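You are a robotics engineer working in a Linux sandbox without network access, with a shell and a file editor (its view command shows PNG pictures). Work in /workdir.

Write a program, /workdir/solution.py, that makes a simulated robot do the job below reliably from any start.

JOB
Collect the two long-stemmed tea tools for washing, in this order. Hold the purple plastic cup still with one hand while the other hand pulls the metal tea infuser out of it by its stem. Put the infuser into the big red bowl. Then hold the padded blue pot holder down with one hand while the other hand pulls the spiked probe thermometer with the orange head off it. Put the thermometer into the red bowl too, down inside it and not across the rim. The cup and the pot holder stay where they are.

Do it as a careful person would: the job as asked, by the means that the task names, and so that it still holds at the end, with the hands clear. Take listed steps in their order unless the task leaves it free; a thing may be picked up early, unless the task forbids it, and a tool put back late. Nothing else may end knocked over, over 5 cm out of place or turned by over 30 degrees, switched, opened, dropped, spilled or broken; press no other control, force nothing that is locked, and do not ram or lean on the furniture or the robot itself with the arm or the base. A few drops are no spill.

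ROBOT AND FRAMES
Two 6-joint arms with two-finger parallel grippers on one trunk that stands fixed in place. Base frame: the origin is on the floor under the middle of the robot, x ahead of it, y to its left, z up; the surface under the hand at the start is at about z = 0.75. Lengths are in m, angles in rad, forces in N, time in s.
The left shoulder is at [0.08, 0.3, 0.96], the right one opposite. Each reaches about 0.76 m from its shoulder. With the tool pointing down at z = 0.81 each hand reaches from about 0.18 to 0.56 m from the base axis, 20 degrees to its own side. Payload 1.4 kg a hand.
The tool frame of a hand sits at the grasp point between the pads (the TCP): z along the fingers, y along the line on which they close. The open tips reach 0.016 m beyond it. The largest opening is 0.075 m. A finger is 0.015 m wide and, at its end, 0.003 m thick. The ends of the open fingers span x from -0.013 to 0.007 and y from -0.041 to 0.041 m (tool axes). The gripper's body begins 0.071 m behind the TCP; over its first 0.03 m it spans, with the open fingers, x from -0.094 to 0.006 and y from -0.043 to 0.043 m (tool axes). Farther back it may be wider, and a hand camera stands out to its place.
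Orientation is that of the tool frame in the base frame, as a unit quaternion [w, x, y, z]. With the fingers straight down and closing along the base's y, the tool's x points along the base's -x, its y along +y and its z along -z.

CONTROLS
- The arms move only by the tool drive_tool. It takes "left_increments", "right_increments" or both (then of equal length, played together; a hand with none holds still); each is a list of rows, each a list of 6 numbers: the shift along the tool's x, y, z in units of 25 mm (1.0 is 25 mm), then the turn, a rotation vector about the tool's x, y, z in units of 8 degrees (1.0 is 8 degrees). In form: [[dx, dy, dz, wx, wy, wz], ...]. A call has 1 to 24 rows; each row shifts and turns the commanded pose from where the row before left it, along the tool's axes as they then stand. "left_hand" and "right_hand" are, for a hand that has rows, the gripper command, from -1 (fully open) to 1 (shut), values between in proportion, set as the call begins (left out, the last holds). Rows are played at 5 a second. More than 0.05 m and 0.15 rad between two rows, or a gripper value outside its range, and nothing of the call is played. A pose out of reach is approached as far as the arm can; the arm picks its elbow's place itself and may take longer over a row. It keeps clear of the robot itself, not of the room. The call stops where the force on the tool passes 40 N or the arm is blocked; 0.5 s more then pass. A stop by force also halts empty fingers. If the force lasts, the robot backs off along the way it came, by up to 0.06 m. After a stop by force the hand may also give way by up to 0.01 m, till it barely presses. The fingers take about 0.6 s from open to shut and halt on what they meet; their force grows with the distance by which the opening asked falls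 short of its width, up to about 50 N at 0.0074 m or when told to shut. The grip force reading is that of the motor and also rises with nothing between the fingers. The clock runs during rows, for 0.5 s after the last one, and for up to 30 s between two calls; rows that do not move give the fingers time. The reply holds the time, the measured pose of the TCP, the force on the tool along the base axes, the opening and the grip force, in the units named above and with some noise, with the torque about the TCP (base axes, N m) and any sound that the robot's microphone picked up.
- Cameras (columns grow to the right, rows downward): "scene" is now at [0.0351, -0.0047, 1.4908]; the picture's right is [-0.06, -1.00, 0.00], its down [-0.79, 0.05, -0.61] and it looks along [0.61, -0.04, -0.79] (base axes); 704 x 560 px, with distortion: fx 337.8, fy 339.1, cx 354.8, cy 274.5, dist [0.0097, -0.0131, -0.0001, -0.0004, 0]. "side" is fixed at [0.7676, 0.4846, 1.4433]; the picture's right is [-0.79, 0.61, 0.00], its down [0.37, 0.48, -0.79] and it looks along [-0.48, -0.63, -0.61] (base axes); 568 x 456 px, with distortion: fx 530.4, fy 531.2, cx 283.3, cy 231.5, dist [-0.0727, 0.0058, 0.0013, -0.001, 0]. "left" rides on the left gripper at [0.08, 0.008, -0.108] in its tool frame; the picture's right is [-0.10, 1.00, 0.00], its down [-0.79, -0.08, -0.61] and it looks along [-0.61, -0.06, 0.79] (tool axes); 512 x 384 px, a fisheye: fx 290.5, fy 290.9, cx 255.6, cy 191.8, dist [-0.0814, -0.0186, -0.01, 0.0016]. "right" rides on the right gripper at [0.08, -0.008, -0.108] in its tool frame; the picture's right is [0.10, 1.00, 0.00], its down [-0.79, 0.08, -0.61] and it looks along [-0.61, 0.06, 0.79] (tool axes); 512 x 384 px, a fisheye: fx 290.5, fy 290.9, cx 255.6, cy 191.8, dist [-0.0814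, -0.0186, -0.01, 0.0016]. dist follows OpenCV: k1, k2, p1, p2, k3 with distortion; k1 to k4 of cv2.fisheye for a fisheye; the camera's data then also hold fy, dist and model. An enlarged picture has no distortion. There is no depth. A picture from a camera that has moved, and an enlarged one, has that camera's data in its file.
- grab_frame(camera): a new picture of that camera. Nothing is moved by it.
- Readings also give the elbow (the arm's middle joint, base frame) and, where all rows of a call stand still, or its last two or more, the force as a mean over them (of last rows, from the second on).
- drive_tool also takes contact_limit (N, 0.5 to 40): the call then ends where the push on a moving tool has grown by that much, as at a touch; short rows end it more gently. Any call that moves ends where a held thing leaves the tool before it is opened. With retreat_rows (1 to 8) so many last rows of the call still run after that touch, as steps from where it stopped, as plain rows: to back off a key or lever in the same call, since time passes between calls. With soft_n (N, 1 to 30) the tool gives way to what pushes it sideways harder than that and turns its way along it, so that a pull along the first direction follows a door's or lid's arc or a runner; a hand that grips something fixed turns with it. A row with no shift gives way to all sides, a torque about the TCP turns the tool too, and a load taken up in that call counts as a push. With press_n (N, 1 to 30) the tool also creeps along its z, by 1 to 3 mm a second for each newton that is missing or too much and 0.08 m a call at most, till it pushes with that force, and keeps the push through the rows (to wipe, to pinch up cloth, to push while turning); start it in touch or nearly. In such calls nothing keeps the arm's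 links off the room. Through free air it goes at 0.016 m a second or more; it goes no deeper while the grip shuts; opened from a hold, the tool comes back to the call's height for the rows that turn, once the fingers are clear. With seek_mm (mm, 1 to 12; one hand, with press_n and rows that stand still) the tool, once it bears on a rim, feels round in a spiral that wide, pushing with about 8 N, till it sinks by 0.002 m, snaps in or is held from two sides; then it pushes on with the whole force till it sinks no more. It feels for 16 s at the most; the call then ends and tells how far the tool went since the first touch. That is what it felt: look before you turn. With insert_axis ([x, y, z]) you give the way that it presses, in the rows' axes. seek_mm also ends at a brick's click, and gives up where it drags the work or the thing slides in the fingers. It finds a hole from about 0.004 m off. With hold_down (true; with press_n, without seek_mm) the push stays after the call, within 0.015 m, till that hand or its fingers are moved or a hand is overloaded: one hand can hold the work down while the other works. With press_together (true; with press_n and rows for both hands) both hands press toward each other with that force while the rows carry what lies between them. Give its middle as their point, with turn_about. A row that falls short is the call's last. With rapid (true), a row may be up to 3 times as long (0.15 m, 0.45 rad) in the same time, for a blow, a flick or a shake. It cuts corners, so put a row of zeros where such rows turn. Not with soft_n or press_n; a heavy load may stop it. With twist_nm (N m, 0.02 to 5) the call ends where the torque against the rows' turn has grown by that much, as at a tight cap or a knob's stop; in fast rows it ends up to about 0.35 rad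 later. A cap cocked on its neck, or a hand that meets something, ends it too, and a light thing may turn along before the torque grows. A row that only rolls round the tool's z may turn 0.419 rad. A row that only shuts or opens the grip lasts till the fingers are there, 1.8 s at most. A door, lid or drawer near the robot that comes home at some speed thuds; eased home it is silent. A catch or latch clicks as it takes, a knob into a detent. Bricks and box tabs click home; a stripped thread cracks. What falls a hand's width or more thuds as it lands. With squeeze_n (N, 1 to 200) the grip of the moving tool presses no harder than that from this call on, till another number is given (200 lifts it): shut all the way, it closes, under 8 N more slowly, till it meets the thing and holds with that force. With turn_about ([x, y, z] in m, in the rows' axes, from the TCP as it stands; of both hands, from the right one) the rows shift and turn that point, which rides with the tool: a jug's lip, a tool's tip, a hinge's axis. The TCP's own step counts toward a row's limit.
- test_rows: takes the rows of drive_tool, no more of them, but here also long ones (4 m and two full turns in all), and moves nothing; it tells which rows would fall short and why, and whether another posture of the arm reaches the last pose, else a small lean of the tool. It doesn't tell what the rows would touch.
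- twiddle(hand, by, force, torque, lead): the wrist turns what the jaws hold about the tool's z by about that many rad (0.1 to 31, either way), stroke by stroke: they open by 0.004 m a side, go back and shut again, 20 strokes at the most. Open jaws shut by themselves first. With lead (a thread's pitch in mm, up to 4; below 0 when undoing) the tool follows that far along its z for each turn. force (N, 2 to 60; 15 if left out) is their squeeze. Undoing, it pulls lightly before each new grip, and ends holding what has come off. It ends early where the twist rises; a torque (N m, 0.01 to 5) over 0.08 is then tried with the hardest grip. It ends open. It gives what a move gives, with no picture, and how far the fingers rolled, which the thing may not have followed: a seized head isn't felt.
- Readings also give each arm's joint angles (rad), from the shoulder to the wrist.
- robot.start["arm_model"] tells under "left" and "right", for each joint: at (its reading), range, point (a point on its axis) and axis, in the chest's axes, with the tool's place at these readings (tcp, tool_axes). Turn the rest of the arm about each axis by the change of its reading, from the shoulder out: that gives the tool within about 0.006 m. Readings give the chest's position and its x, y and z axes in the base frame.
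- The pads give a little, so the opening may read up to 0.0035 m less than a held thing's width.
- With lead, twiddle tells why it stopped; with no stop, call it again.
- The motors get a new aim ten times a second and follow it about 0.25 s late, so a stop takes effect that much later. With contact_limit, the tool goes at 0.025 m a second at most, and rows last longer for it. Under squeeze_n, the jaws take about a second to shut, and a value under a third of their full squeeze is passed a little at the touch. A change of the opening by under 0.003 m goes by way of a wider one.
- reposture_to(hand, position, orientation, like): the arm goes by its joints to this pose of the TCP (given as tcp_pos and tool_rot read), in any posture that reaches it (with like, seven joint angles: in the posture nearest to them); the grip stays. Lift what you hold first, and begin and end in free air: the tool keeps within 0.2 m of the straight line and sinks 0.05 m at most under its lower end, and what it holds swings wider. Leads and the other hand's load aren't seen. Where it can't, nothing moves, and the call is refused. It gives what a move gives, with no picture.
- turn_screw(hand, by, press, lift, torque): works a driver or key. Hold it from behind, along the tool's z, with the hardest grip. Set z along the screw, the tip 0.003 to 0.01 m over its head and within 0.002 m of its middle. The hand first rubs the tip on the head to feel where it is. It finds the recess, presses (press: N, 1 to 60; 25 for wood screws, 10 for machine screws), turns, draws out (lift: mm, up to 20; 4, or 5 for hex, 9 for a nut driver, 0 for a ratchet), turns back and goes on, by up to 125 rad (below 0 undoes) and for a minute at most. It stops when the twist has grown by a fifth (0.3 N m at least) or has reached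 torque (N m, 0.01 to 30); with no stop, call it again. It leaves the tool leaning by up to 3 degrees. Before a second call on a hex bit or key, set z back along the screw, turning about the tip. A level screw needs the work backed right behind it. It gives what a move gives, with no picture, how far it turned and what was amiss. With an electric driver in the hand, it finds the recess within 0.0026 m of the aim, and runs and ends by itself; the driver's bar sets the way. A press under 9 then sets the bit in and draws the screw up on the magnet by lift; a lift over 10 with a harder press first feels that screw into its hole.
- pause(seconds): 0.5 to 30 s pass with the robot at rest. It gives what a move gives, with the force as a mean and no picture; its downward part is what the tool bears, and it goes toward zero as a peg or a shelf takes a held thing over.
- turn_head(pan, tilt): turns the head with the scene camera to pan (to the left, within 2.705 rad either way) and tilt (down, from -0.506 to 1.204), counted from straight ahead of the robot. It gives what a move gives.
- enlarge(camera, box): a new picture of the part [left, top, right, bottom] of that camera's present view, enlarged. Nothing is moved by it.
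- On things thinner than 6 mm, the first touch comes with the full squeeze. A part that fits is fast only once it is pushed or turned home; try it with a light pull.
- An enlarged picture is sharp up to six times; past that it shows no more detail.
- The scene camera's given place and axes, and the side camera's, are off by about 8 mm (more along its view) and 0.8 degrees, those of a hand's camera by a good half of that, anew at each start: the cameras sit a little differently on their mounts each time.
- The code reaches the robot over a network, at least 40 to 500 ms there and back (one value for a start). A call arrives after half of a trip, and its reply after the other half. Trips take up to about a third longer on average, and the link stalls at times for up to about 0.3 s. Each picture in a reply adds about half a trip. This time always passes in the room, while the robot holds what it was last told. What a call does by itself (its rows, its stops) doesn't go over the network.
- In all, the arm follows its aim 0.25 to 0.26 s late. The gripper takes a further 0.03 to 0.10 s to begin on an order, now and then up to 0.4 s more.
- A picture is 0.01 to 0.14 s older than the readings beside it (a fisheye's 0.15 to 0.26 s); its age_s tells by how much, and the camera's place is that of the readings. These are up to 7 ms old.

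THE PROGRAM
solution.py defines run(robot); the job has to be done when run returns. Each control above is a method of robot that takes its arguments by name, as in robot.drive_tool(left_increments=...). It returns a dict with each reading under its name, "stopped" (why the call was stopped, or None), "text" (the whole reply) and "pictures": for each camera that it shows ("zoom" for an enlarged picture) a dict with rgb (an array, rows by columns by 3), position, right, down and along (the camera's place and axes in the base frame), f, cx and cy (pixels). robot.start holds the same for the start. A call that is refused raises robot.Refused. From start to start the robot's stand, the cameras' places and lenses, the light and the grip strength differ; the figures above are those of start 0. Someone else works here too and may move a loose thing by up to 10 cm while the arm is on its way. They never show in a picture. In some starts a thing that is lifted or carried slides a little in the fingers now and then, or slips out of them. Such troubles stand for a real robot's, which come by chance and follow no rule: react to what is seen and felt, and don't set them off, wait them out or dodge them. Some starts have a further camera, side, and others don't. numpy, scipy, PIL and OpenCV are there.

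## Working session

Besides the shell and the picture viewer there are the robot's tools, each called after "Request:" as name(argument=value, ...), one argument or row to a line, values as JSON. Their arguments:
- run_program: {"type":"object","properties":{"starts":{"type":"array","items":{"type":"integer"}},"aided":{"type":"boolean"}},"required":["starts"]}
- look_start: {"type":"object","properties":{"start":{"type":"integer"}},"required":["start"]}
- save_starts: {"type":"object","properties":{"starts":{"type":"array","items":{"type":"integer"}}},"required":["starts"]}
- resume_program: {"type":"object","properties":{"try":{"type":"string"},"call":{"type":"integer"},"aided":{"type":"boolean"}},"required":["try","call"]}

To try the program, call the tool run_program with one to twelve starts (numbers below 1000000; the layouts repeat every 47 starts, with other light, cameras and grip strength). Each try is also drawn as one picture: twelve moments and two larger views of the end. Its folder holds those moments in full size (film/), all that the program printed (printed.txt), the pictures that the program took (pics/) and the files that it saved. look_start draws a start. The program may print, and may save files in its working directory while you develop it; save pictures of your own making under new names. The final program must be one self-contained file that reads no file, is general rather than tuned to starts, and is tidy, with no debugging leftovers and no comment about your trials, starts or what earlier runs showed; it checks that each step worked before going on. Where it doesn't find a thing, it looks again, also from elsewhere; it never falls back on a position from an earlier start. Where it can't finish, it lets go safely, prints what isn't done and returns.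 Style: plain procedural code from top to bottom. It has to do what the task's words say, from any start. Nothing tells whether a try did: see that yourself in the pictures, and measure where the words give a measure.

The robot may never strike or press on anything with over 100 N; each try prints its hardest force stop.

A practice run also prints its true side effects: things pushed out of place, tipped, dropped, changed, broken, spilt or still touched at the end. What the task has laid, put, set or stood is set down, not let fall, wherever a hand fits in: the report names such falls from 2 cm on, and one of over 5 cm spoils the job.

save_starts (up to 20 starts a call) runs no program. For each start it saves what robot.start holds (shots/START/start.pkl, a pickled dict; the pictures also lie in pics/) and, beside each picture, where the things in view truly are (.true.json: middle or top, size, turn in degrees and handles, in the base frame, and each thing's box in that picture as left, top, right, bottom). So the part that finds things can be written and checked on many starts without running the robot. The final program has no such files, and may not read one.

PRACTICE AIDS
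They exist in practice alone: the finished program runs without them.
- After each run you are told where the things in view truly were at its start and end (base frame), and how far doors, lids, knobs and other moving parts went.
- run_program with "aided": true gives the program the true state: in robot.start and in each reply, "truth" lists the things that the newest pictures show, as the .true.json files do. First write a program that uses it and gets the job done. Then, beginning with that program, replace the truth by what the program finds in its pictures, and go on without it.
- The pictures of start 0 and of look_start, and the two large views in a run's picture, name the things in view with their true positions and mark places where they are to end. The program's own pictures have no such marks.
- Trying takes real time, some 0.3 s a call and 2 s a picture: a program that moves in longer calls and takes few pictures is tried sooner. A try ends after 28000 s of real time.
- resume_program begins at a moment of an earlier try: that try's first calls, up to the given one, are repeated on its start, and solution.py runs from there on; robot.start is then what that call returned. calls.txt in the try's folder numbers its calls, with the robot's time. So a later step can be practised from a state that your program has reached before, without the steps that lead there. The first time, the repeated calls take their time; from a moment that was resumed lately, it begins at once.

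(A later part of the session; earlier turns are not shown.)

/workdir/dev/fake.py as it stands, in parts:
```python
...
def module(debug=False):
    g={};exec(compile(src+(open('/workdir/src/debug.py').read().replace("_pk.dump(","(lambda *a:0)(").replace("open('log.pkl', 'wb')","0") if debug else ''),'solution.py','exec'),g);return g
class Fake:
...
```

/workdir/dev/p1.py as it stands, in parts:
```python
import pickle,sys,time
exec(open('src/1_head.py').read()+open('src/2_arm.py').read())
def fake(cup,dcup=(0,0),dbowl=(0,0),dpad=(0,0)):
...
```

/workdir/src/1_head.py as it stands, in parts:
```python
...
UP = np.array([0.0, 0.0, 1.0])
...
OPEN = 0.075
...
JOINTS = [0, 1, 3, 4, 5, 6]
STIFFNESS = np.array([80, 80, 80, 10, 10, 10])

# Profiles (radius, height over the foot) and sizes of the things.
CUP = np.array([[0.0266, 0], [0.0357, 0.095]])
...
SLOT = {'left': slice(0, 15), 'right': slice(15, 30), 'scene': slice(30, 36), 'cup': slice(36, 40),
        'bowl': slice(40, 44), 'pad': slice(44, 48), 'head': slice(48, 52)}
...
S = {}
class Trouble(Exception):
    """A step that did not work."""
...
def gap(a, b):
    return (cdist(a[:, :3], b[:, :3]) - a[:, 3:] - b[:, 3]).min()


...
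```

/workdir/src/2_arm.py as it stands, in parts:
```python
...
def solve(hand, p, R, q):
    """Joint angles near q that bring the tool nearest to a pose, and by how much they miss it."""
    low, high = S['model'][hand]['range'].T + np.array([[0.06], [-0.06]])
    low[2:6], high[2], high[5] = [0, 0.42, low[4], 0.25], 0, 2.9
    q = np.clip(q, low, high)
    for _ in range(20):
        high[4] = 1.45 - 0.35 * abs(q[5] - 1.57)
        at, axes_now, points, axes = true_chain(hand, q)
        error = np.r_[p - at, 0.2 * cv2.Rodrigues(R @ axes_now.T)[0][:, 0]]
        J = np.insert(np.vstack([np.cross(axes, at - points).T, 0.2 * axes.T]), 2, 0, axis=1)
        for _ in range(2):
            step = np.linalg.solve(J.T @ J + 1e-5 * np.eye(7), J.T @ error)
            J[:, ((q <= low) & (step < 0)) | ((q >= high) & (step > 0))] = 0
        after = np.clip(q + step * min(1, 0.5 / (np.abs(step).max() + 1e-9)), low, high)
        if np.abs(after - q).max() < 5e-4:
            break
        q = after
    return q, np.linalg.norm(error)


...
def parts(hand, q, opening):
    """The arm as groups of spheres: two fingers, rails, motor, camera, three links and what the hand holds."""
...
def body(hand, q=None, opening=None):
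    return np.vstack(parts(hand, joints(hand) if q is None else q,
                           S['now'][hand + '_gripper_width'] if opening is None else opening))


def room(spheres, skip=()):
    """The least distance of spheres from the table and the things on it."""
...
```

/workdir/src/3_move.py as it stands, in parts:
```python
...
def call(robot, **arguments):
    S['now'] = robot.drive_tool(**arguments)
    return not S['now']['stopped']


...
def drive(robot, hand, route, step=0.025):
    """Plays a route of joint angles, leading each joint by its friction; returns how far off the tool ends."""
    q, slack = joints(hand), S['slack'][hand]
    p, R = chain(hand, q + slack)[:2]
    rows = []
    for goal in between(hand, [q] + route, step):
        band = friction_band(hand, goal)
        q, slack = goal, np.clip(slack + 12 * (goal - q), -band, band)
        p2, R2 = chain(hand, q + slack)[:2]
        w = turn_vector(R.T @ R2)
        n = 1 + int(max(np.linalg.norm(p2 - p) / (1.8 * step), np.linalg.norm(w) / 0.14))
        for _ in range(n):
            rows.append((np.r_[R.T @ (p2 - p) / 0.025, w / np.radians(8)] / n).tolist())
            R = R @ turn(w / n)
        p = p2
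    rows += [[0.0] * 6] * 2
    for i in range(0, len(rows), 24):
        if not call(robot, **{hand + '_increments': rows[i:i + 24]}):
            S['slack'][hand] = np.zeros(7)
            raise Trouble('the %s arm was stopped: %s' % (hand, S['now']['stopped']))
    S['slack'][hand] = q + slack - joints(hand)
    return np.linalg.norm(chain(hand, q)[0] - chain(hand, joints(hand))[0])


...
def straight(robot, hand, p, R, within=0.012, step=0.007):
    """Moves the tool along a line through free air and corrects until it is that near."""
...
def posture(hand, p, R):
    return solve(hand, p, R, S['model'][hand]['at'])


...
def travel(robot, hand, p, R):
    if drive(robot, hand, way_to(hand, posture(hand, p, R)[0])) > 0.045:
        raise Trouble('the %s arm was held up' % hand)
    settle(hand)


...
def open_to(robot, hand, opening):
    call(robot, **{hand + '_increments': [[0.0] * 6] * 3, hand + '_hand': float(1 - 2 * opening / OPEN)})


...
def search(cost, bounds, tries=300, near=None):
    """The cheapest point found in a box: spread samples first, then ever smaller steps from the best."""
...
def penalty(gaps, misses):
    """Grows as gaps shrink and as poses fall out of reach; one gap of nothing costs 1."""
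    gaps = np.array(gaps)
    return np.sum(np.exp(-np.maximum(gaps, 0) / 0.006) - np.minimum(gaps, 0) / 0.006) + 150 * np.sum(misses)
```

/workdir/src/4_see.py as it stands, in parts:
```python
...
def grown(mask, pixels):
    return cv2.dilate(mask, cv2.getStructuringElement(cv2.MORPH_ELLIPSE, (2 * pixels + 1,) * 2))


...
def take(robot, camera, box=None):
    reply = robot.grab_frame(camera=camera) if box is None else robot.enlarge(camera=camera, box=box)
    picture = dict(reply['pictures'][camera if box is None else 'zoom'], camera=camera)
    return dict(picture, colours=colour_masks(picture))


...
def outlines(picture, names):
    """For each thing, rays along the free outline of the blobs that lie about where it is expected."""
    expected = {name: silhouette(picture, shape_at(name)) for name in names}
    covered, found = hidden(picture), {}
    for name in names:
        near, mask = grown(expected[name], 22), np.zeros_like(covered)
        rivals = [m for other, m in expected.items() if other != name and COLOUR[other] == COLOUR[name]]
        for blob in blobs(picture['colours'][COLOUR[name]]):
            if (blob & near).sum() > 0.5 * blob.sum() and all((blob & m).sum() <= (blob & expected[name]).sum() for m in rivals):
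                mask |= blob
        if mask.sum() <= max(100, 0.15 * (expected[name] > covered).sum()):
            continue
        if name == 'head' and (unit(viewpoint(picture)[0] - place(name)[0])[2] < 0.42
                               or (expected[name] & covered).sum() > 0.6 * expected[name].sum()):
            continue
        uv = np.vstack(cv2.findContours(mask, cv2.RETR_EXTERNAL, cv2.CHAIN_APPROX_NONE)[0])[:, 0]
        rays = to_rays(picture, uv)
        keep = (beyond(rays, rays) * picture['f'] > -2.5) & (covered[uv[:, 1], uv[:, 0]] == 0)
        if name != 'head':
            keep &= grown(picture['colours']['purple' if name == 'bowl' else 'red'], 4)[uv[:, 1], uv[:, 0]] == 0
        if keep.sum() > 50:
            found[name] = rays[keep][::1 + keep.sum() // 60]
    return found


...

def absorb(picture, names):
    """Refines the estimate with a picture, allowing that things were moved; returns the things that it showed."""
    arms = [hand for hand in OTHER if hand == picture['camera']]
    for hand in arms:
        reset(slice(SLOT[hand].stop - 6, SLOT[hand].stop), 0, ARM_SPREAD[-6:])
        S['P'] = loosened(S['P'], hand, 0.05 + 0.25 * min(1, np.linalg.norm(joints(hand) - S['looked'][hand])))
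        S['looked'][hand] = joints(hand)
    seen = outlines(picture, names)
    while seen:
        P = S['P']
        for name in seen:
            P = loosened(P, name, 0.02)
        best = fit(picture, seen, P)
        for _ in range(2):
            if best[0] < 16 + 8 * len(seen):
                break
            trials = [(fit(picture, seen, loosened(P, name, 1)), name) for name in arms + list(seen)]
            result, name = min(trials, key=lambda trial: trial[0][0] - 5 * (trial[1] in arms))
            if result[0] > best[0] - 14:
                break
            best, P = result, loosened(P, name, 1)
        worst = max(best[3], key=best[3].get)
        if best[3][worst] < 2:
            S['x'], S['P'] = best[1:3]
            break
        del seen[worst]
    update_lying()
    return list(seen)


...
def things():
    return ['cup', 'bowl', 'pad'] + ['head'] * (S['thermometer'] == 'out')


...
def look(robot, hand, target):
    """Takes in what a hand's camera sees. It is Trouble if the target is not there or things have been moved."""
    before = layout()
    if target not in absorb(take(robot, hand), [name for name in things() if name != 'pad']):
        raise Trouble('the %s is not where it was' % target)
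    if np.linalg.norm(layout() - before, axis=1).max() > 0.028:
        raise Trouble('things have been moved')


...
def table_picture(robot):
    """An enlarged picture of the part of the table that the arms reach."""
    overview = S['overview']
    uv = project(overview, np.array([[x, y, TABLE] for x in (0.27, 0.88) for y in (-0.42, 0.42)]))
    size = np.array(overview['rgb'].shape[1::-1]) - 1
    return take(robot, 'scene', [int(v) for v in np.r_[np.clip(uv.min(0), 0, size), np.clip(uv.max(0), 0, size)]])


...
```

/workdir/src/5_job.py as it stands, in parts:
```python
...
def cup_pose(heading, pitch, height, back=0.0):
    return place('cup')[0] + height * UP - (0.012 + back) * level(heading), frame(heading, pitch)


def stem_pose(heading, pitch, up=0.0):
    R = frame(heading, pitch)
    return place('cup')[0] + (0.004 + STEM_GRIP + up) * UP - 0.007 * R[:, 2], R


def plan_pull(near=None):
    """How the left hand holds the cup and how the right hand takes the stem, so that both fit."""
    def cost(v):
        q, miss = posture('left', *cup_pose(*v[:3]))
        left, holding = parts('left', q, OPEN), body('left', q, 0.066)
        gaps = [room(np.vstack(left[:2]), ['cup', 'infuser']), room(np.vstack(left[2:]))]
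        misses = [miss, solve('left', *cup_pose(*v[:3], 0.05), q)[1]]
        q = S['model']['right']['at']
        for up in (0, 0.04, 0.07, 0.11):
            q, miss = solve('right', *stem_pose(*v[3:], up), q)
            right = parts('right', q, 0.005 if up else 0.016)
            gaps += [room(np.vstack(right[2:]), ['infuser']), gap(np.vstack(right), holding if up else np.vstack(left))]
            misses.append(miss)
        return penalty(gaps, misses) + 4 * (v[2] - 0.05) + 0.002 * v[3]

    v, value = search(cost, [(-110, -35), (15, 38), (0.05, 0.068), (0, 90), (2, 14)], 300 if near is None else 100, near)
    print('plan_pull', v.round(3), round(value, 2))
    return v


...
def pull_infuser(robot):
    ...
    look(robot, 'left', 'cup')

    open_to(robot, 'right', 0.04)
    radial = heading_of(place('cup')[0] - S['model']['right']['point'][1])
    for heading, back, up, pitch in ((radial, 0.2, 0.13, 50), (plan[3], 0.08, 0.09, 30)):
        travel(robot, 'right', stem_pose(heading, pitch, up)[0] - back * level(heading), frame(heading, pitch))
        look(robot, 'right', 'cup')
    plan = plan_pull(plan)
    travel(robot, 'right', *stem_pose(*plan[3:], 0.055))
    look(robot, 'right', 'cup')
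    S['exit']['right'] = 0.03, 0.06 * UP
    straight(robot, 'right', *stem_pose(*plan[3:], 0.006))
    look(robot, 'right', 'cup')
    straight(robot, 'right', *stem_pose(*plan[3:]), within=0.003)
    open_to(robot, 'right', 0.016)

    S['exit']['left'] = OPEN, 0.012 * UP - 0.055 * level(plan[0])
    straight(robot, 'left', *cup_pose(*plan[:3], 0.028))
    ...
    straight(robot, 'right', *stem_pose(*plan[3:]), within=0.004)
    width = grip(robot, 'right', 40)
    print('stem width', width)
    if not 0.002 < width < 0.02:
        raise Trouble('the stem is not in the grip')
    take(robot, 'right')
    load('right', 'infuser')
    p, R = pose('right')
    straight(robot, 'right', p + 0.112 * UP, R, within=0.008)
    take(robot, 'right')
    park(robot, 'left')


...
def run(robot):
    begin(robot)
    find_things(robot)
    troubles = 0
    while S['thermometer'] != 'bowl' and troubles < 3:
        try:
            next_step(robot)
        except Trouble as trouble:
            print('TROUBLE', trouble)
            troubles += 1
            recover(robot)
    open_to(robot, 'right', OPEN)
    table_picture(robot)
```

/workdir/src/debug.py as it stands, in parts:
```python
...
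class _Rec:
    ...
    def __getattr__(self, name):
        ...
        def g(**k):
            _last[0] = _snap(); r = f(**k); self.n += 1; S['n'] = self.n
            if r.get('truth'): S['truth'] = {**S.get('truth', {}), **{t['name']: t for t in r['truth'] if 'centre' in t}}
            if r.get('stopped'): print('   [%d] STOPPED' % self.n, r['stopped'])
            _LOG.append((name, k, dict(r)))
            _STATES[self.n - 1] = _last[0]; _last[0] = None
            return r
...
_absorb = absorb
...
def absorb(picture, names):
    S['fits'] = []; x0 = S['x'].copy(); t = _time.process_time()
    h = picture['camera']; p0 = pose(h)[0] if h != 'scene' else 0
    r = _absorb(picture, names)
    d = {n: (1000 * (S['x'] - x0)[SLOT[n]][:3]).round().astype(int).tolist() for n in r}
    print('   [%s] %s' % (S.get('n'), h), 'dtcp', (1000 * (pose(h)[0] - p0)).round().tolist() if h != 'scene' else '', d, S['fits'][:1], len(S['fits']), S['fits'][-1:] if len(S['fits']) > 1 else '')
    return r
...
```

```bash
cd /workdir && cat dev/p2.py; python3 - <<'EOF'
import re
s=open('src/2_arm.py').read()
s=s.replace("low[2:6], high[2], high[5] = [0, 0.42, low[4], 0.25], 0, 2.9","low[2:6], high[2], high[5] = [0, LEAST_BEND, low[4], 0.25], 0, 2.9")
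s=s.replace("        high[4] = 1.45 - 0.35 * abs(q[5] - 1.57)\n","")
open('src/2_arm.py','w').write(s)
s=open('src/1_head.py').read()
s=s.replace("STIFFNESS = np.array([80, 80, 80, 10, 10, 10])\n","STIFFNESS = np.array([80, 80, 80, 10, 10, 10])\nLEAST_BEND = 0.6  # A straighter elbow is too near the end of the reach to be steered.\n")
open('src/1_head.py','w').write(s)
EOF
```

```text
import sys;sys.path.insert(0,'dev')
from fake import *
np.set_printoptions(suppress=True,linewidth=200,precision=3)
for n in range(5):
    f=Fake(n,0);T=f.T;globals().update({k:v for k,v in T.items() if not k.startswith('__') and k!='call'})
    for h in('left','right'):S['x'][SLOT[h]]=0
    def parts_(v):
        p, R = cup_pose(*v[:3])
        q, miss = posture('left', p, R)
        left = parts('left', q, OPEN)
        gaps = [room(np.vstack(left[:2]), ['cup','infuser']), room(np.vstack(left[2:]))]
        misses = [miss, solve('left', p - 0.04 * level(v[0]), R, q)[1]]
        wide,left=np.vstack(left),body('left',q,0.066)
        p, R = stem_pose(*v[3:])
        q = S['model']['right']['at']
        for height, opening in ((0, 0.014), (0.035, 0.005), (0.07, 0.005), (0.11, 0.005)):
            q, miss = solve('right', p + height * UP, R, q)
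            right = parts('right', q, opening)
            gaps += [room(np.vstack(right[2:]), ['infuser']), gap(np.vstack(right), left if height else wide)]
            misses.append(miss)
        return gaps,misses
    t=time.time()
    v, value = search(lambda v:penalty(*parts_(v))+4*(v[2]-0.05), [(-110, -35), (15, 38), (0.05, 0.07), (20, 100), (2, 16)],400)
    g,m=parts_(v);print(n,v,round(value,2),np.array(g)*1000,np.array(m)*1000,round(time.time()-t))
```

```bash
cd /workdir && cat > dev/p2.py <<'EOF'
import sys;sys.path.insert(0,'dev')
from fake import *
np.set_printoptions(suppress=True,linewidth=200,precision=2)
for n in range(5):
    f=Fake(n,0);T=f.T;globals().update({k:v for k,v in T.items() if not k.startswith('__') and k!='call'})
    for h in('left','right'):S['x'][SLOT[h]]=0
    def parts_(v):
        q, miss = posture('left', *cup_pose(*v[:3]));ql=q
        left, holding = parts('left', q, OPEN), body('left', q, 0.066)
        gaps = [room(np.vstack(left[:2]), ['cup', 'infuser']), room(np.vstack(left[2:]))]
        misses = [miss, max(0,solve('left', *cup_pose(*v[:3], 0.03), q)[1]-0.003)]
        q = S['model']['right']['at'];qs=[]
        for up in (0, 0.04, 0.07, 0.11):
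            q, miss = solve('right', *stem_pose(*v[3:], up), q);qs.append(q)
            right = parts('right', q, 0.005 if up else 0.016)
            gaps += [room(np.vstack(right[2:]), ['infuser']), gap(np.vstack(right), holding if up else np.vstack(left))]
            misses.append(max(0,miss-0.08*up))
        return gaps,misses,ql,qs
    t=time.time()
    v, value = search(lambda v:penalty(*parts_(v)[:2])+4*(v[2]-0.05)+0.002*v[3], [(-110, -35), (12, 38), (0.05, 0.068), (0, 90), (-2, 14)],500)
    g,m,ql,qs=parts_(v);print(n,v,round(v[2],3),round(value,2),np.array(g)*1000,np.array(m)*1000,round(time.time()-t));print('    ',ql,qs[0],qs[-1])
EOF
python3 dev/p2.py
```

```text
0 [-88.27  25.57   0.07  79.61  10.72] 0.068 0.37 [40.   20.49 30.   21.26 30.   24.71 30.   21.58 30.   38.26] [0. 0. 0. 0. 0. 0.] 9
     [ 0.19  1.3   0.    0.64  0.76  0.5  -1.08] [ 0.35  1.13  0.    1.14 -0.34  0.56 -0.31] [ 0.35  0.96  0.    1.01 -0.04  0.56 -0.31]
1 [-75.45  24.34   0.07  62.52   2.48] 0.065 0.83 [40.   14.71 11.39 10.91 17.89 22.44 12.1  24.14 27.06 42.56] [0.   0.   0.03 0.   0.   0.  ] 10
     [ 0.02  1.33  0.    0.63  0.65  0.5  -0.98] [ 0.52  1.48  0.    0.6  -0.46  1.   -0.03] [ 0.52  1.26  0.    0.6  -0.25  1.01 -0.03]
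2 [-84.97  25.7    0.07  80.42  11.08] 0.068 0.37 [40.   20.82 30.   20.69 30.   24.73 30.   22.04 30.   38.66] [0.01 0.   0.   0.   0.   0.  ] 10
     [ 0.01  1.27  0.    0.68  0.98  0.46 -1.34] [ 0.51  1.39  0.    0.6  -0.12  0.7  -0.24] [ 0.51  1.19  0.    0.6   0.05  0.72 -0.21]
3 [-76.13  25.53   0.07  72.61   6.13] 0.067 0.47 [40.   19.34 19.63 14.94 26.58 24.49 19.99 22.05 30.   38.71] [0. 0. 0. 0. 0. 0.] 9
     [ 0.11  1.33  0.    0.63  0.57  0.56 -0.87] [ 0.41  1.44  0.    0.6  -0.31  0.72 -0.12] [ 0.41  1.23  0.    0.6  -0.12  0.73 -0.11]
4 [-87.05  25.32   0.07  78.7   14.  ] 0.068 0.37 [40.   19.86 30.   21.08 30.   24.93 30.   21.98 30.   38.71] [0.01 0.   0.   0.   0.   0.  ] 9
     [ 0.1   1.28  0.    0.67  0.87  0.47 -1.22] [ 0.44  1.21  0.    0.93 -0.16  0.68 -0.31] [ 0.44  1.09  0.    0.71  0.17  0.68 -0.31]
```

```bash
cd /workdir && python3 - <<'EOF'
s=open('src/3_move.py').read()
s=s.replace("""        if not call(robot, **{hand + '_increments': rows[i:i + 24]}):
            S['slack'][hand] = np.zeros(7)
            raise Trouble('the %s arm was stopped: %s' % (hand, S['now']['stopped']))
""","""        if not call(robot, **{hand + '_increments': rows[i:i + 24]}):
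            S['slack'][hand] = np.zeros(7)
            raise Trouble('the %s arm was stopped: %s' % (hand, S['now']['stopped'] or 'out of reach'))
""")
s=s.replace("""    return not S['now']['stopped']
""","""    return not S['now']['stopped'] and 'out of reach' not in S['now']['text']
""")
open('src/3_move.py','w').write(s)

s=open('src/4_see.py').read()
s=s.replace("grown(expected[name], 22)","grown(expected[name], 36)")
s=s.replace('''def absorb(picture, names):
    """Refines the estimate with a picture, allowing that things were moved; returns the things that it showed."""''','''def absorb(picture, names, needed=()):
    """Refines the estimate with a picture, allowing that things were moved; returns the things that it showed."""''')
s=s.replace("""    while seen:
        P = S['P']""","""    while seen and set(needed) <= set(seen):
        P = S['P']""")
s=s.replace("if target not in absorb(take(robot, hand), [name for name in things() if name != 'pad']):","if target not in absorb(take(robot, hand), [name for name in things() if name != 'pad'], [target]):")
open('src/4_see.py','w').write(s)

s=open('src/5_job.py').read()
s=s.replace("misses = [miss, solve('left', *cup_pose(*v[:3], 0.05), q)[1]]","misses = [miss, max(0, solve('left', *cup_pose(*v[:3], 0.03), q)[1] - 0.003)]")
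s=s.replace("""holding if up else np.vstack(left))]
            misses.append(miss)""","""holding if up else np.vstack(left))]
            misses.append(max(0, miss - 0.08 * up))""")
s=s.replace("[(-110, -35), (15, 38), (0.05, 0.068), (0, 90), (2, 14)]","[(-110, -35), (12, 38), (0.05, 0.068), (0, 90), (-2, 14)]")
s=s.replace("""    travel(robot, 'right', *stem_pose(*plan[3:], 0.055))
    look(robot, 'right', 'cup')""","""    travel(robot, 'right', *stem_pose(*plan[3:], 0.055))
    look(robot, 'left', 'cup')""")
s=s.replace("straight(robot, 'right', p + 0.112 * UP, R, within=0.008)","straight(robot, 'right', p + 0.118 * UP, R, within=0.014)")
s=s.replace("""    open_to(robot, 'right', OPEN)
    table_picture(robot)""","""    table_picture(robot)""")
open('src/5_job.py','w').write(s)
s=open('src/debug.py').read()
s=s.replace("def absorb(picture, names):","def absorb(picture, names, *a):").replace("r = _absorb(picture, names)","r = _absorb(picture, names, *a)")
s=s.replace("""            if r.get('truth'): S['truth']""","""            for t in r.get('truth') or []:
                o = S.get('truth', {}).get(t['name'])
                if o and 'centre' in t and t['name'] in ('purple plastic cup', 'popcorn bowl', 'pot holder') and np.linalg.norm(np.subtract(t['centre'], o['centre'])) > 0.004: print('   [%d] TRUTH MOVED' % self.n, t['name'], o['centre'], t['centre'])
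            if 'heard' in r.get('text', ''): print('   [%d]' % self.n, [l for l in r['text'].split('\\n') if 'heard' in l])
            if r.get('truth'): S['truth']""")
open('src/debug.py','w').write(s)
EOF
./build.sh && (python3 dev/fake.py 1 1 | cut -c1-200 | tail -50)
```

```text
   [17] left dtcp [0.0, -0.0, -0.0] {'cup': [0, 0, 0], 'bowl': [0, 0, 0]} [(4, {'cup': 0.3, 'bowl': 0.2})] 1 
   [18-18] straight right [0.658 0.141 0.869] err [-0.2  0.1 -0.6] [-0.  0.  0.] room 0.018 gap 0.050
   [19] right dtcp [-2.0, -3.0, -3.0] {'cup': [2, 2, 0]} [(7, {'cup': 0.4})] 1 
   [20-20] straight right [0.66  0.143 0.863] err [-3.9 -2.2 -0.6] [ 0.  -0.2 -0.6] room 0.012 gap 0.047
   [22-22] straight left [0.653 0.188 0.805] err [-0.   0.4 -0.3] [0. 0. 0.] room 0.013 gap 0.031
   [23] left dtcp [-0.0, 1.0, 0.0] {'cup': [0, 0, 0], 'bowl': [0, 0, 0]} [(8, {'cup': 0.7, 'bowl': 0.3})] 1 
   [24-24] straight left [0.66  0.161 0.805] err [-0.5  0.2 -0.3] [-0.  -0.1  0.1] room 0.013 gap 0.010
   FAKE grip cup [-10.7   0.2   8.3]
cup width 0.063
   [26] right dtcp [0.0, 0.0, -1.0] {'cup': [1, 0, 0]} [(3, {'cup': 0.4})] 1 
   [27-27] straight right [0.661 0.144 0.863] err [-4.3 -2.4 -0.8] [ 0.  -0.1 -0.6] room 0.011 gap 0.007
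   FAKE grip infuser [ 5.1 -1.4  4.7]
stem width 0.004
   [30-30] straight right [0.657 0.141 0.98 ] err [-2.1 -1.3 -0.5] [ 0.2 -0.2 -0.4] room 0.030 gap 0.009
STEP at call 34 right out t 0.0
lay [20.148 24.063 -0.     1.297] 0.15
   [36] right dtcp [3.0, 2.0, 3.0] {'cup': [0, 0, 0], 'bowl': [1, -1, 0], 'head': [0, 0, 0]} [(14, {'cup': 0.6, 'bowl': 0.2, 'head': 0.3})] 1 
   [37-37] straight right [ 0.53  -0.039  0.87 ] err [0.4 0.1 0.2] [ 0.  -0.1 -0. ] room 0.030 gap 0.324
   [38] right dtcp [0.0, 0.0, 0.0] {'cup': [0, 0, 0], 'bowl': [0, 0, 0]} [(14, {'cup': 0.5, 'bowl': 0.2})] 1 
   [39-39] straight right [ 0.532 -0.038  0.844] err [ 0.   0.  -0.4] [ 0.  0. -0.] room 0.030 gap 0.326
   lower 0.004 [-0.0008 -0.0006  0.0031] [-1.1, -1.0, -0.5]
   lower -0.002 [-0.0025 -0.0012  0.0091] [-1.1, -1.0, -0.5]
   FAKE release infuser gap to bowl 0.0007
STEP at call 48 bowl out t 0.0
   [49] scene dtcp  {'cup': [0, 0, 0], 'bowl': [0, 0, 0], 'pad': [1, 0, 0], 'head': [1, 0, 0]} [(7, {'cup': 0.3, 'bowl': 0.3, 'pad': 0.1, 'head': 0.4})] 1 
plan_lift [ -0.062   0.062  82.105  79.597 -86.436  64.58 ] 0.32
   [53] right dtcp [1.0, -3.0, 0.0] {'bowl': [-1, 0, 0], 'pad': [0, 1, 0], 'head': [0, 1, 0]} [(7, {'bowl': 0.2, 'pad': 0.1, 'head': 0.4})] 1 
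   [54] scene dtcp  {'cup': [0, 0, 0], 'bowl': [0, 0, 0], 'pad': [0, 0, 0], 'head': [0, -1, 0]} [(7, {'cup': 0.3, 'bowl': 0.3, 'pad': 0.1, 'head': 0.4})] 1 
   [55-55] straight right [0.404 0.105 0.786] err [-0.2 -0.  -0.2] [-0.  0. -0.] room 0.030 gap 0.176
press [-0.0002 -0.     -0.0005] [ 0.002  0.045  0.     0.024  0.035 -0.016  0.007] [-1.1, -1.0, -0.5]
   [59] left dtcp [1.0, -1.0, -1.0] {'cup': [-1, 0, 0], 'bowl': [0, 0, 0], 'head': [0, 0, 0]} [(10, {'cup': 0.5, 'bowl': 0.2, 'head': 0.3})] 1 
   [61] left dtcp [0.0, 0.0, 0.0] {'cup': [0, 0, 0], 'bowl': [0, 0, 0], 'head': [0, 0, 0]} [(13, {'cup': 0.7, 'bowl': 0.2, 'head': 0.2})] 1 
   [62-62] straight left [0.485 0.217 0.781] err [-0.3 -0.1 -0.3] [0.  0.1 0. ] room 0.030 gap 0.031
   FAKE grip thermometer [-2.1  0.2  4.9]
head width 0.026
   [64] left dtcp [-0.0, -0.0, -0.0] {} [] 0 
   [65-65] straight left [0.485 0.232 0.831] err [-0.3  0.1 -0.4] [0.  0.1 0. ] room 0.030 gap 0.048
press after [-0.00019592  0.00004515 -0.00036797] [-1.1, -1.0, -0.5]
STEP at call 69 bowl left t 0.0
lay [-93.969  14.746  -0.011  -0.757] 2.5
   [71] left dtcp [-0.0, 1.0, -1.0] {'bowl': [0, 0, 0]} [(1, {'bowl': 0.1})] 1 
   [72-72] straight left [0.497 0.015 0.857] err [0.  0.1 0.3] [-0.  0.  0.] room 0.030 gap 0.278
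   [73] left dtcp [-0.0, -0.0, -0.0] {'bowl': [0, 0, 0]} [(1, {'bowl': 0.2})] 1 
   [74-74] straight left [0.497 0.012 0.831] err [-0.1 -0.1 -0.1] [ 0. -0. -0.] room 0.020 gap 0.288
   lower 0.004 [-0.0004 -0.0001 -0.0004] [-0.4, 0.8, -0.4]
   lower -0.002 [-0.0005  0.0008  0.0026] [-0.4, 0.8, -0.4]
   lower -0.008 [-0.0004  0.0026  0.0086] [-0.4, 0.8, -0.4]
   FAKE release thermometer gap to bowl -0.0020
cpu 32.58870261 est {'cup': [0.6621, 0.1492, 0.7507, 0.005], 'bowl': [0.5043, -0.0504, 0.7532, 0.6694], 'pad': [0.4735, 0.1683, 0.7497, 1.5691], 'head': [0.4846, 0.2128, 0.7619, 4.7121]}
{('left', 'body'): (0.006, 53), ('left', 'fingers'): (-0.0047, 49), ('left', 'hands'): (0.0054, 15), ('right', 'body'): (0.0125, 18), ('right', 'fingers'): (0.0276, 43), ('right', 'hands'): (0.0055, 1
```

Request:
run_program(
  starts=[0,1,2],
  aided=true,
)

```text
start 0: the program ran to its end; ended at 180 s after 88 calls; force stops 0; side effects: none; picture: runs/011_start0/film.png
truly, at the start (base frame, m): purple plastic cup middle [0.61, 0.05, 0.798], turned -90.0 degrees; tea infuser middle [0.61, 0.05, 0.824], turned -90.0 degrees; popcorn bowl top [0.45, -0.15, 0.76], turned -90.0 degrees; pot holder middle [0.43, 0.069, 0.758], turned -90.0 degrees; probe thermometer middle [0.43, 0.056, 0.77], turned -90.0 degrees; popcorn bowl middle [0.45, -0.15, 0.805], turned -90.0 degrees; cork placemat middle [0.43, 0.35, 0.752], turned -90.0 degrees; cork placemat middle [0.43, -0.25, 0.752], turned -90.0 degrees; slice of bread middle [0.729, 0.286, 0.771]; bread board middle [0.73, 0.345, 0.757], turned -90.0 degrees; slice of bread middle [0.729, 0.404, 0.771]
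truly, at the end (base frame, m): purple plastic cup middle [0.607, 0.051, 0.798], turned -88.0 degrees; tea infuser middle [0.446, -0.148, 0.788], turned -26.0 degrees; popcorn bowl top [0.444, -0.157, 0.76], turned -88.0 degrees; pot holder middle [0.43, 0.069, 0.758], turned -90.0 degrees; probe thermometer middle [0.465, -0.17, 0.814], turned -29.0 degrees; popcorn bowl middle [0.444, -0.157, 0.805], turned -88.0 degrees; cork placemat middle [0.43, 0.35, 0.752], turned -90.0 degrees; cork placemat middle [0.43, -0.25, 0.752], turned -90.0 degrees
owl [0.448, -0.156, 0.805] [0.447, -0.16, 0.805]
   lower -0.014 [-0.0005  0.0022 -0.0005] [-0.9, -0.5, 2.1]
STEP at call 52 bowl out t 97.6
   [53] scene dtcp  {'cup': [-1, 1, 0], 'bowl': [-3, -10, 2], 'pad': [1, -1, 0], 'head': [1, -1, 0]} [(57, {'cup': 0.4, 'bowl': 1.5, 'pad': 0.5, 'head': 0.1})] 5 [(57, {'cup': 0.4, 'bowl': 1.4, 'pad': 0.5, 'head': 0.1})]
plan_lift [  -0.062    0.062   41.069   75.465 -122.066   65.861] 0.32
   [57] right dtcp [-3.0, -1.0, -2.0] {'bowl': [1, 0, -2], 'pad': [-1, -1, 1], 'head': [0, 1, -1]} [(30, {'bowl': 0.7, 'pad': 0.4, 'head': 1.1})] 1 
   [58] scene dtcp  {'cup': [0, 0, 0], 'bowl': [0, 0, 0], 'pad': [1, 0, 0], 'head': [0, -1, 0]} [(21, {'cup': 0.5, 'bowl': 0.4, 'pad': 0.3, 'head': 0.0})] 1 
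   [59-59] straight right [0.361 0.003 0.787] err [-1.6  0.9 -1. ] [-0.6 -0.2 -0. ] room 0.030 gap 0.265
press [-0.002  -0.0004 -0.0011] [-0.003  0.037  0.     0.016  0.046 -0.024  0.013] [-1.5, -1.8, 6.0]
   [63] left dtcp [1.0, -2.0, -1.0] {'cup': [0, 0, 0], 'bowl': [1, 0, -1], 'head': [0, 0, 0]} [(13, {'cup': 0.6, 'bowl': 0.4, 'head': 0.4})] 1 
   [65] left dtcp [1.0, -1.0, 0.0] {'cup': [0, 0, 0], 'bowl': [0, 0, 0], 'head': [0, 0, 0]} [(9, {'cup': 0.5, 'bowl': 0.4, 'head': 0.3})] 1 
   [66-66] straight left [0.428 0.122 0.781] err [ 1.3 -0.9  0.2] [-0.3 -0.4 -0.1] room 0.030 gap 0.033
head width 0.0273
   [68] left dtcp [-0.0, 0.0, 0.0] {'head': [1, 1, 0]} [(2, {'head': 0.3})] 1 
   [69-69] straight left [0.429 0.138 0.831] err [-1.1 -0.  -3.5] [0.3 0.3 0.1] room 0.030 gap 0.057
press after [-0.00071413 -0.00088684 -0.00099817] [-0.9, -0.4, 7.0]
STEP at call 73 bowl left t 152.0
lay [-40.334  14.929  -0.008   6.782] 2.29
   [75] left dtcp [0.0, -1.0, -3.0] {'cup': [0, 0, 0], 'bowl': [-1, 1, 0]} [(16, {'cup': 0.7, 'bowl': 0.4})] 1 
   [76-76] straight left [ 0.393 -0.124  0.856] err [ 3.2 -2.6  2.1] [-0.2 -0.5 -0.1] room 0.030 gap 0.165
   [77] left dtcp [-1.0, -0.0, -1.0] {'cup': [0, 0, 0], 'bowl': [0, 0, 0]} [(10, {'cup': 0.5, 'bowl': 0.3})] 1 
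   [78-78] straight left [ 0.395 -0.126  0.83 ] err [ 1.5 -1.1 -0.6] [-0.4 -0.5  0.2] room 0.016 gap 0.171
   lower 0.004 [ 0.0034 -0.0033  0.0044] [-1.9, 2.1, 1.8]
   lower -0.002 [ 0.0057 -0.0042  0.0066] [-3.7, 4.6, 2.5]
   [83] TRUTH MOVED popcorn bowl [0.447, -0.16, 0.805] [0.444, -0.157, 0.805]
cpu 28.157128531 est {'cup': [0.6057, 0.0556, 0.7499, 0.2306], 'bowl': [0.4472, -0.1565, 0.7538, 0.3012], 'pad': [0.4163, 0.0723, 0.7502, 1.5678], 'head': [0.4293, 0.1189, 0.7616, 4.7194]}

start 1: the program ran to its end; ended at 202 s after 91 calls; force stops 0; side effects: none; picture: runs/011_start1/film.png
truly, at the start (base frame, m): purple plastic cup middle [0.66, 0.15, 0.798], turned -90.0 degrees; tea infuser middle [0.66, 0.15, 0.824], turned -90.0 degrees; popcorn bowl top [0.5, -0.05, 0.76], turned -90.0 degrees; pot holder middle [0.48, 0.169, 0.758], turned -90.0 degrees; probe thermometer middle [0.48, 0.156, 0.77], turned -90.0 degrees; popcorn bowl middle [0.5, -0.05, 0.805], turned -90.0 degrees; cork placemat middle [0.48, 0.45, 0.752], turned -90.0 degrees; cork placemat middle [0.48, -0.15, 0.752], turned -90.0 degrees; slice of bread middle [0.779, 0.386, 0.771]; bread board middle [0.78, 0.445, 0.757], turned -90.0 degrees; slice of bread middle [0.779, 0.504, 0.771]
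truly, at the end (base frame, m): purple plastic cup middle [0.66, 0.149, 0.798], turned -90.0 degrees; tea infuser middle [0.517, -0.06, 0.79], turned -87.0 degrees; popcorn bowl top [0.503, -0.051, 0.76], turned -91.0 degrees; pot holder middle [0.48, 0.169, 0.758], turned -90.0 degrees; probe thermometer middle [0.524, -0.07, 0.816], turned -56.0 degrees; popcorn bowl middle [0.503, -0.051, 0.805], turned -91.0 degrees; cork placemat middle [0.48, 0.45, 0.752], turned -90.0 degrees; cork placemat middle [0.48, -0.15, 0.752], turned -90.0 degrees
oom 0.030 gap 0.320
   lower 0.004 [0.0011 0.0024 0.0012] [-0.5, -1.0, 0.9]
   lower -0.002 [ 0.0006 -0.0002 -0.0011] [-6.1, -3.5, -0.3]
   lower -0.008 [-0.0005 -0.      0.0026] [-3.1, -1.9, 1.6]
   lower -0.014 [ 0.     -0.      0.0044] [-1.6, -0.1, 2.4]
STEP at call 55 bowl out t 114.4
   [56] scene dtcp  {'cup': [1, 0, 0], 'bowl': [1, 0, 0], 'pad': [1, 0, 0], 'head': [1, 0, 0]} [(34, {'cup': 0.5, 'bowl': 0.8, 'pad': 0.3, 'head': 0.3})] 1 
plan_lift [  -0.062    0.053   37.423   74.677 -119.087   65.277] 0.31
   [60] right dtcp [2.0, -0.0, -3.0] {'bowl': [0, 0, 0], 'pad': [0, -1, 1], 'head': [0, 0, 0]} [(12, {'bowl': 0.3, 'pad': 0.4, 'head': 0.5})] 1 
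   [61] scene dtcp  {'cup': [0, 0, 0], 'bowl': [0, 0, 0], 'pad': [0, 0, 0]} [(47, {'cup': 0.3, 'bowl': 0.5, 'pad': 0.3})] 4 [(46, {'cup': 0.3, 'bowl': 0.5, 'pad': 0.1})]
   [62-62] straight right [0.415 0.102 0.788] err [-2.7 -2.  -3.4] [-0.4  0.1  0.2] room 0.030 gap 0.169
press [-0.0035 -0.0019 -0.0044] [-0.004  0.045  0.     0.012  0.043 -0.022  0.009] [1.0, 2.4, 6.5]
   [66] left dtcp [2.0, -1.0, 1.0] {'cup': [-1, 0, 0], 'bowl': [0, 0, 0], 'head': [0, 0, 0]} [(13, {'cup': 0.6, 'bowl': 0.4, 'head': 0.3})] 1 
   [68] left dtcp [-1.0, 0.0, -0.0] {'cup': [0, 0, 0], 'bowl': [0, 0, 0], 'head': [0, 0, 0]} [(10, {'cup': 0.5, 'bowl': 0.4, 'head': 0.3})] 1 
   [69-69] straight left [0.476 0.221 0.781] err [-1.2 -1.   0.3] [-0.2 -0.1 -0.2] room 0.030 gap 0.034
head width 0.0274
   [71] left dtcp [0.0, 0.0, 1.0] {'head': [-1, 0, 0]} [(3, {'head': 0.3})] 1 
   [72-72] straight left [0.475 0.236 0.831] err [-3.2  1.2 -2. ] [0.2 1.  0.3] room 0.030 gap 0.051
press after [-0.0030071  -0.0030748  -0.00506523] [-0.2, 0.8, 6.8]
STEP at call 76 bowl left t 171.9
lay [-54.669  13.      0.013   5.579] 2.21
   [78] left dtcp [-2.0, -1.0, -3.0] {'cup': [0, -1, 0], 'bowl': [1, 0, 0]} [(20, {'cup': 0.9, 'bowl': 0.4})] 1 
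   [79-79] straight left [0.468 0.01  0.859] err [ 2.2 -1.   2.5] [0.1 0.1 0.2] room 0.030 gap 0.303
   [80] left dtcp [-1.0, -2.0, -1.0] {'cup': [0, 0, 0], 'bowl': [1, 0, 0]} [(21, {'cup': 0.9, 'bowl': 0.4})] 1 
   [81-81] straight left [0.47  0.008 0.833] err [ 1.6 -1.  -0.1] [-0.6 -0.4 -0. ] room 0.019 gap 0.314
   lower 0.004 [ 0.0005 -0.0022  0.002 ] [-3.0, 2.1, 2.9]
   lower -0.002 [ 0.0037 -0.0024  0.0077] [-3.2, 1.9, 3.1]
cpu 28.396266578 est {'cup': [0.655, 0.1497, 0.75, 0.1728], 'bowl': [0.4956, -0.049, 0.7538, 1.5994], 'pad': [0.4628, 0.1699, 0.7513, 1.563], 'head': [0.4747, 0.2164, 0.7612, 4.7148]}

start 2: the program ran to its end; ended at 67 s after 28 calls; force stops 0; side effects: none; picture: runs/011_start2/film.png
truly, at the start (base frame, m): purple plastic cup middle [0.61, 0.15, 0.798], turned -90.0 degrees; tea infuser middle [0.61, 0.15, 0.824], turned -90.0 degrees; popcorn bowl top [0.45, -0.05, 0.76], turned -90.0 degrees; pot holder middle [0.43, 0.169, 0.758], turned -90.0 degrees; probe thermometer middle [0.43, 0.156, 0.77], turned -90.0 degrees; popcorn bowl middle [0.45, -0.05, 0.805], turned -90.0 degrees; cork placemat middle [0.43, 0.45, 0.752], turned -90.0 degrees; cork placemat middle [0.43, -0.15, 0.752], turned -90.0 degrees; slice of bread middle [0.729, 0.386, 0.771]; bread board middle [0.73, 0.445, 0.757], turned -90.0 degrees; slice of bread middle [0.729, 0.504, 0.771]
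truly, at the end (base frame, m): purple plastic cup middle [0.61, 0.15, 0.798], turned -90.0 degrees; tea infuser middle [0.61, 0.15, 0.824], turned -90.0 degrees; popcorn bowl top [0.45, -0.05, 0.76], turned -90.0 degrees; pot holder middle [0.43, 0.169, 0.758], turned -90.0 degrees; probe thermometer middle [0.43, 0.156, 0.77], turned -90.0 degrees; popcorn bowl middle [0.45, -0.05, 0.805], turned -90.0 degrees; cork placemat middle [0.43, 0.45, 0.752], turned -90.0 degrees; cork placemat middle [0.43, -0.15, 0.752], turned -90.0 degrees
   [5] scene dtcp  {'cup': [4, -6, 0], 'bowl': [-12, 3, 0], 'pad': [45, 1, 0], 'head': [7, 0, 0]} [(29, {'cup': 0.7, 'bowl': 0.9, 'pad': 0.2, 'head': 0.4})] 1 
STEP at call 5 cup out t 7.5
plan_pull [-83.709  25.422   0.067  75.851  10.472] 0.37
   [8] left dtcp [-22.0, -2.0, -33.0] {'cup': [-10, -4, 0], 'bowl': [-7, -4, 0], 'head': [-9, -5, 0]} [(32, {'cup': 0.4, 'bowl': 0.4, 'head': 0.6})] 1 
TROUBLE the left arm was held up
   [13] scene dtcp  {'cup': [2, 0, 0], 'bowl': [1, 1, 0], 'pad': [2, 0, 0], 'head': [2, 1, 0]} [(34, {'cup': 0.4, 'bowl': 1.1, 'pad': 0.2, 'head': 0.8})] 1 
STEP at call 13 cup out t 27.6
plan_pull [-86.316  25.845   0.067  80.251  10.805] 0.36
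TROUBLE the left arm was held up
   [19] scene dtcp  {'cup': [2, 0, 0], 'bowl': [2, 0, 0], 'pad': [2, 0, 0], 'head': [2, 0, 0]} [(35, {'cup': 0.7, 'bowl': 0.8, 'pad': 0.2, 'head': 0.6})] 1 
STEP at call 19 cup out t 45.9
plan_pull [-85.34   25.556   0.067  78.51   11.887] 0.36
   [22] left dtcp [2.0, 1.0, 1.0] {'cup': [1, 0, 0], 'bowl': [0, 0, 0], 'head': [1, -1, 0]} [(19, {'cup': 0.4, 'bowl': 0.4, 'head': 0.7})] 1 
TROUBLE the left arm was held up
   [27] scene dtcp  {'cup': [1, 0, 0], 'bowl': [0, 0, 0], 'pad': [1, 0, 0], 'head': [1, 0, 0]} [(36, {'cup': 0.4, 'bowl': 1.0, 'pad': 0.2, 'head': 1.3})] 1 
cpu 20.904501394 est {'cup': [0.6147, 0.1483, 0.7506, 0.0743], 'bowl': [0.4559, -0.0541, 0.7549, 0.6428], 'pad': [0.4225, 0.1655, 0.7499, 0.0007], 'head': [0.4352, 0.211, 0.7613, 4.6979]}
```

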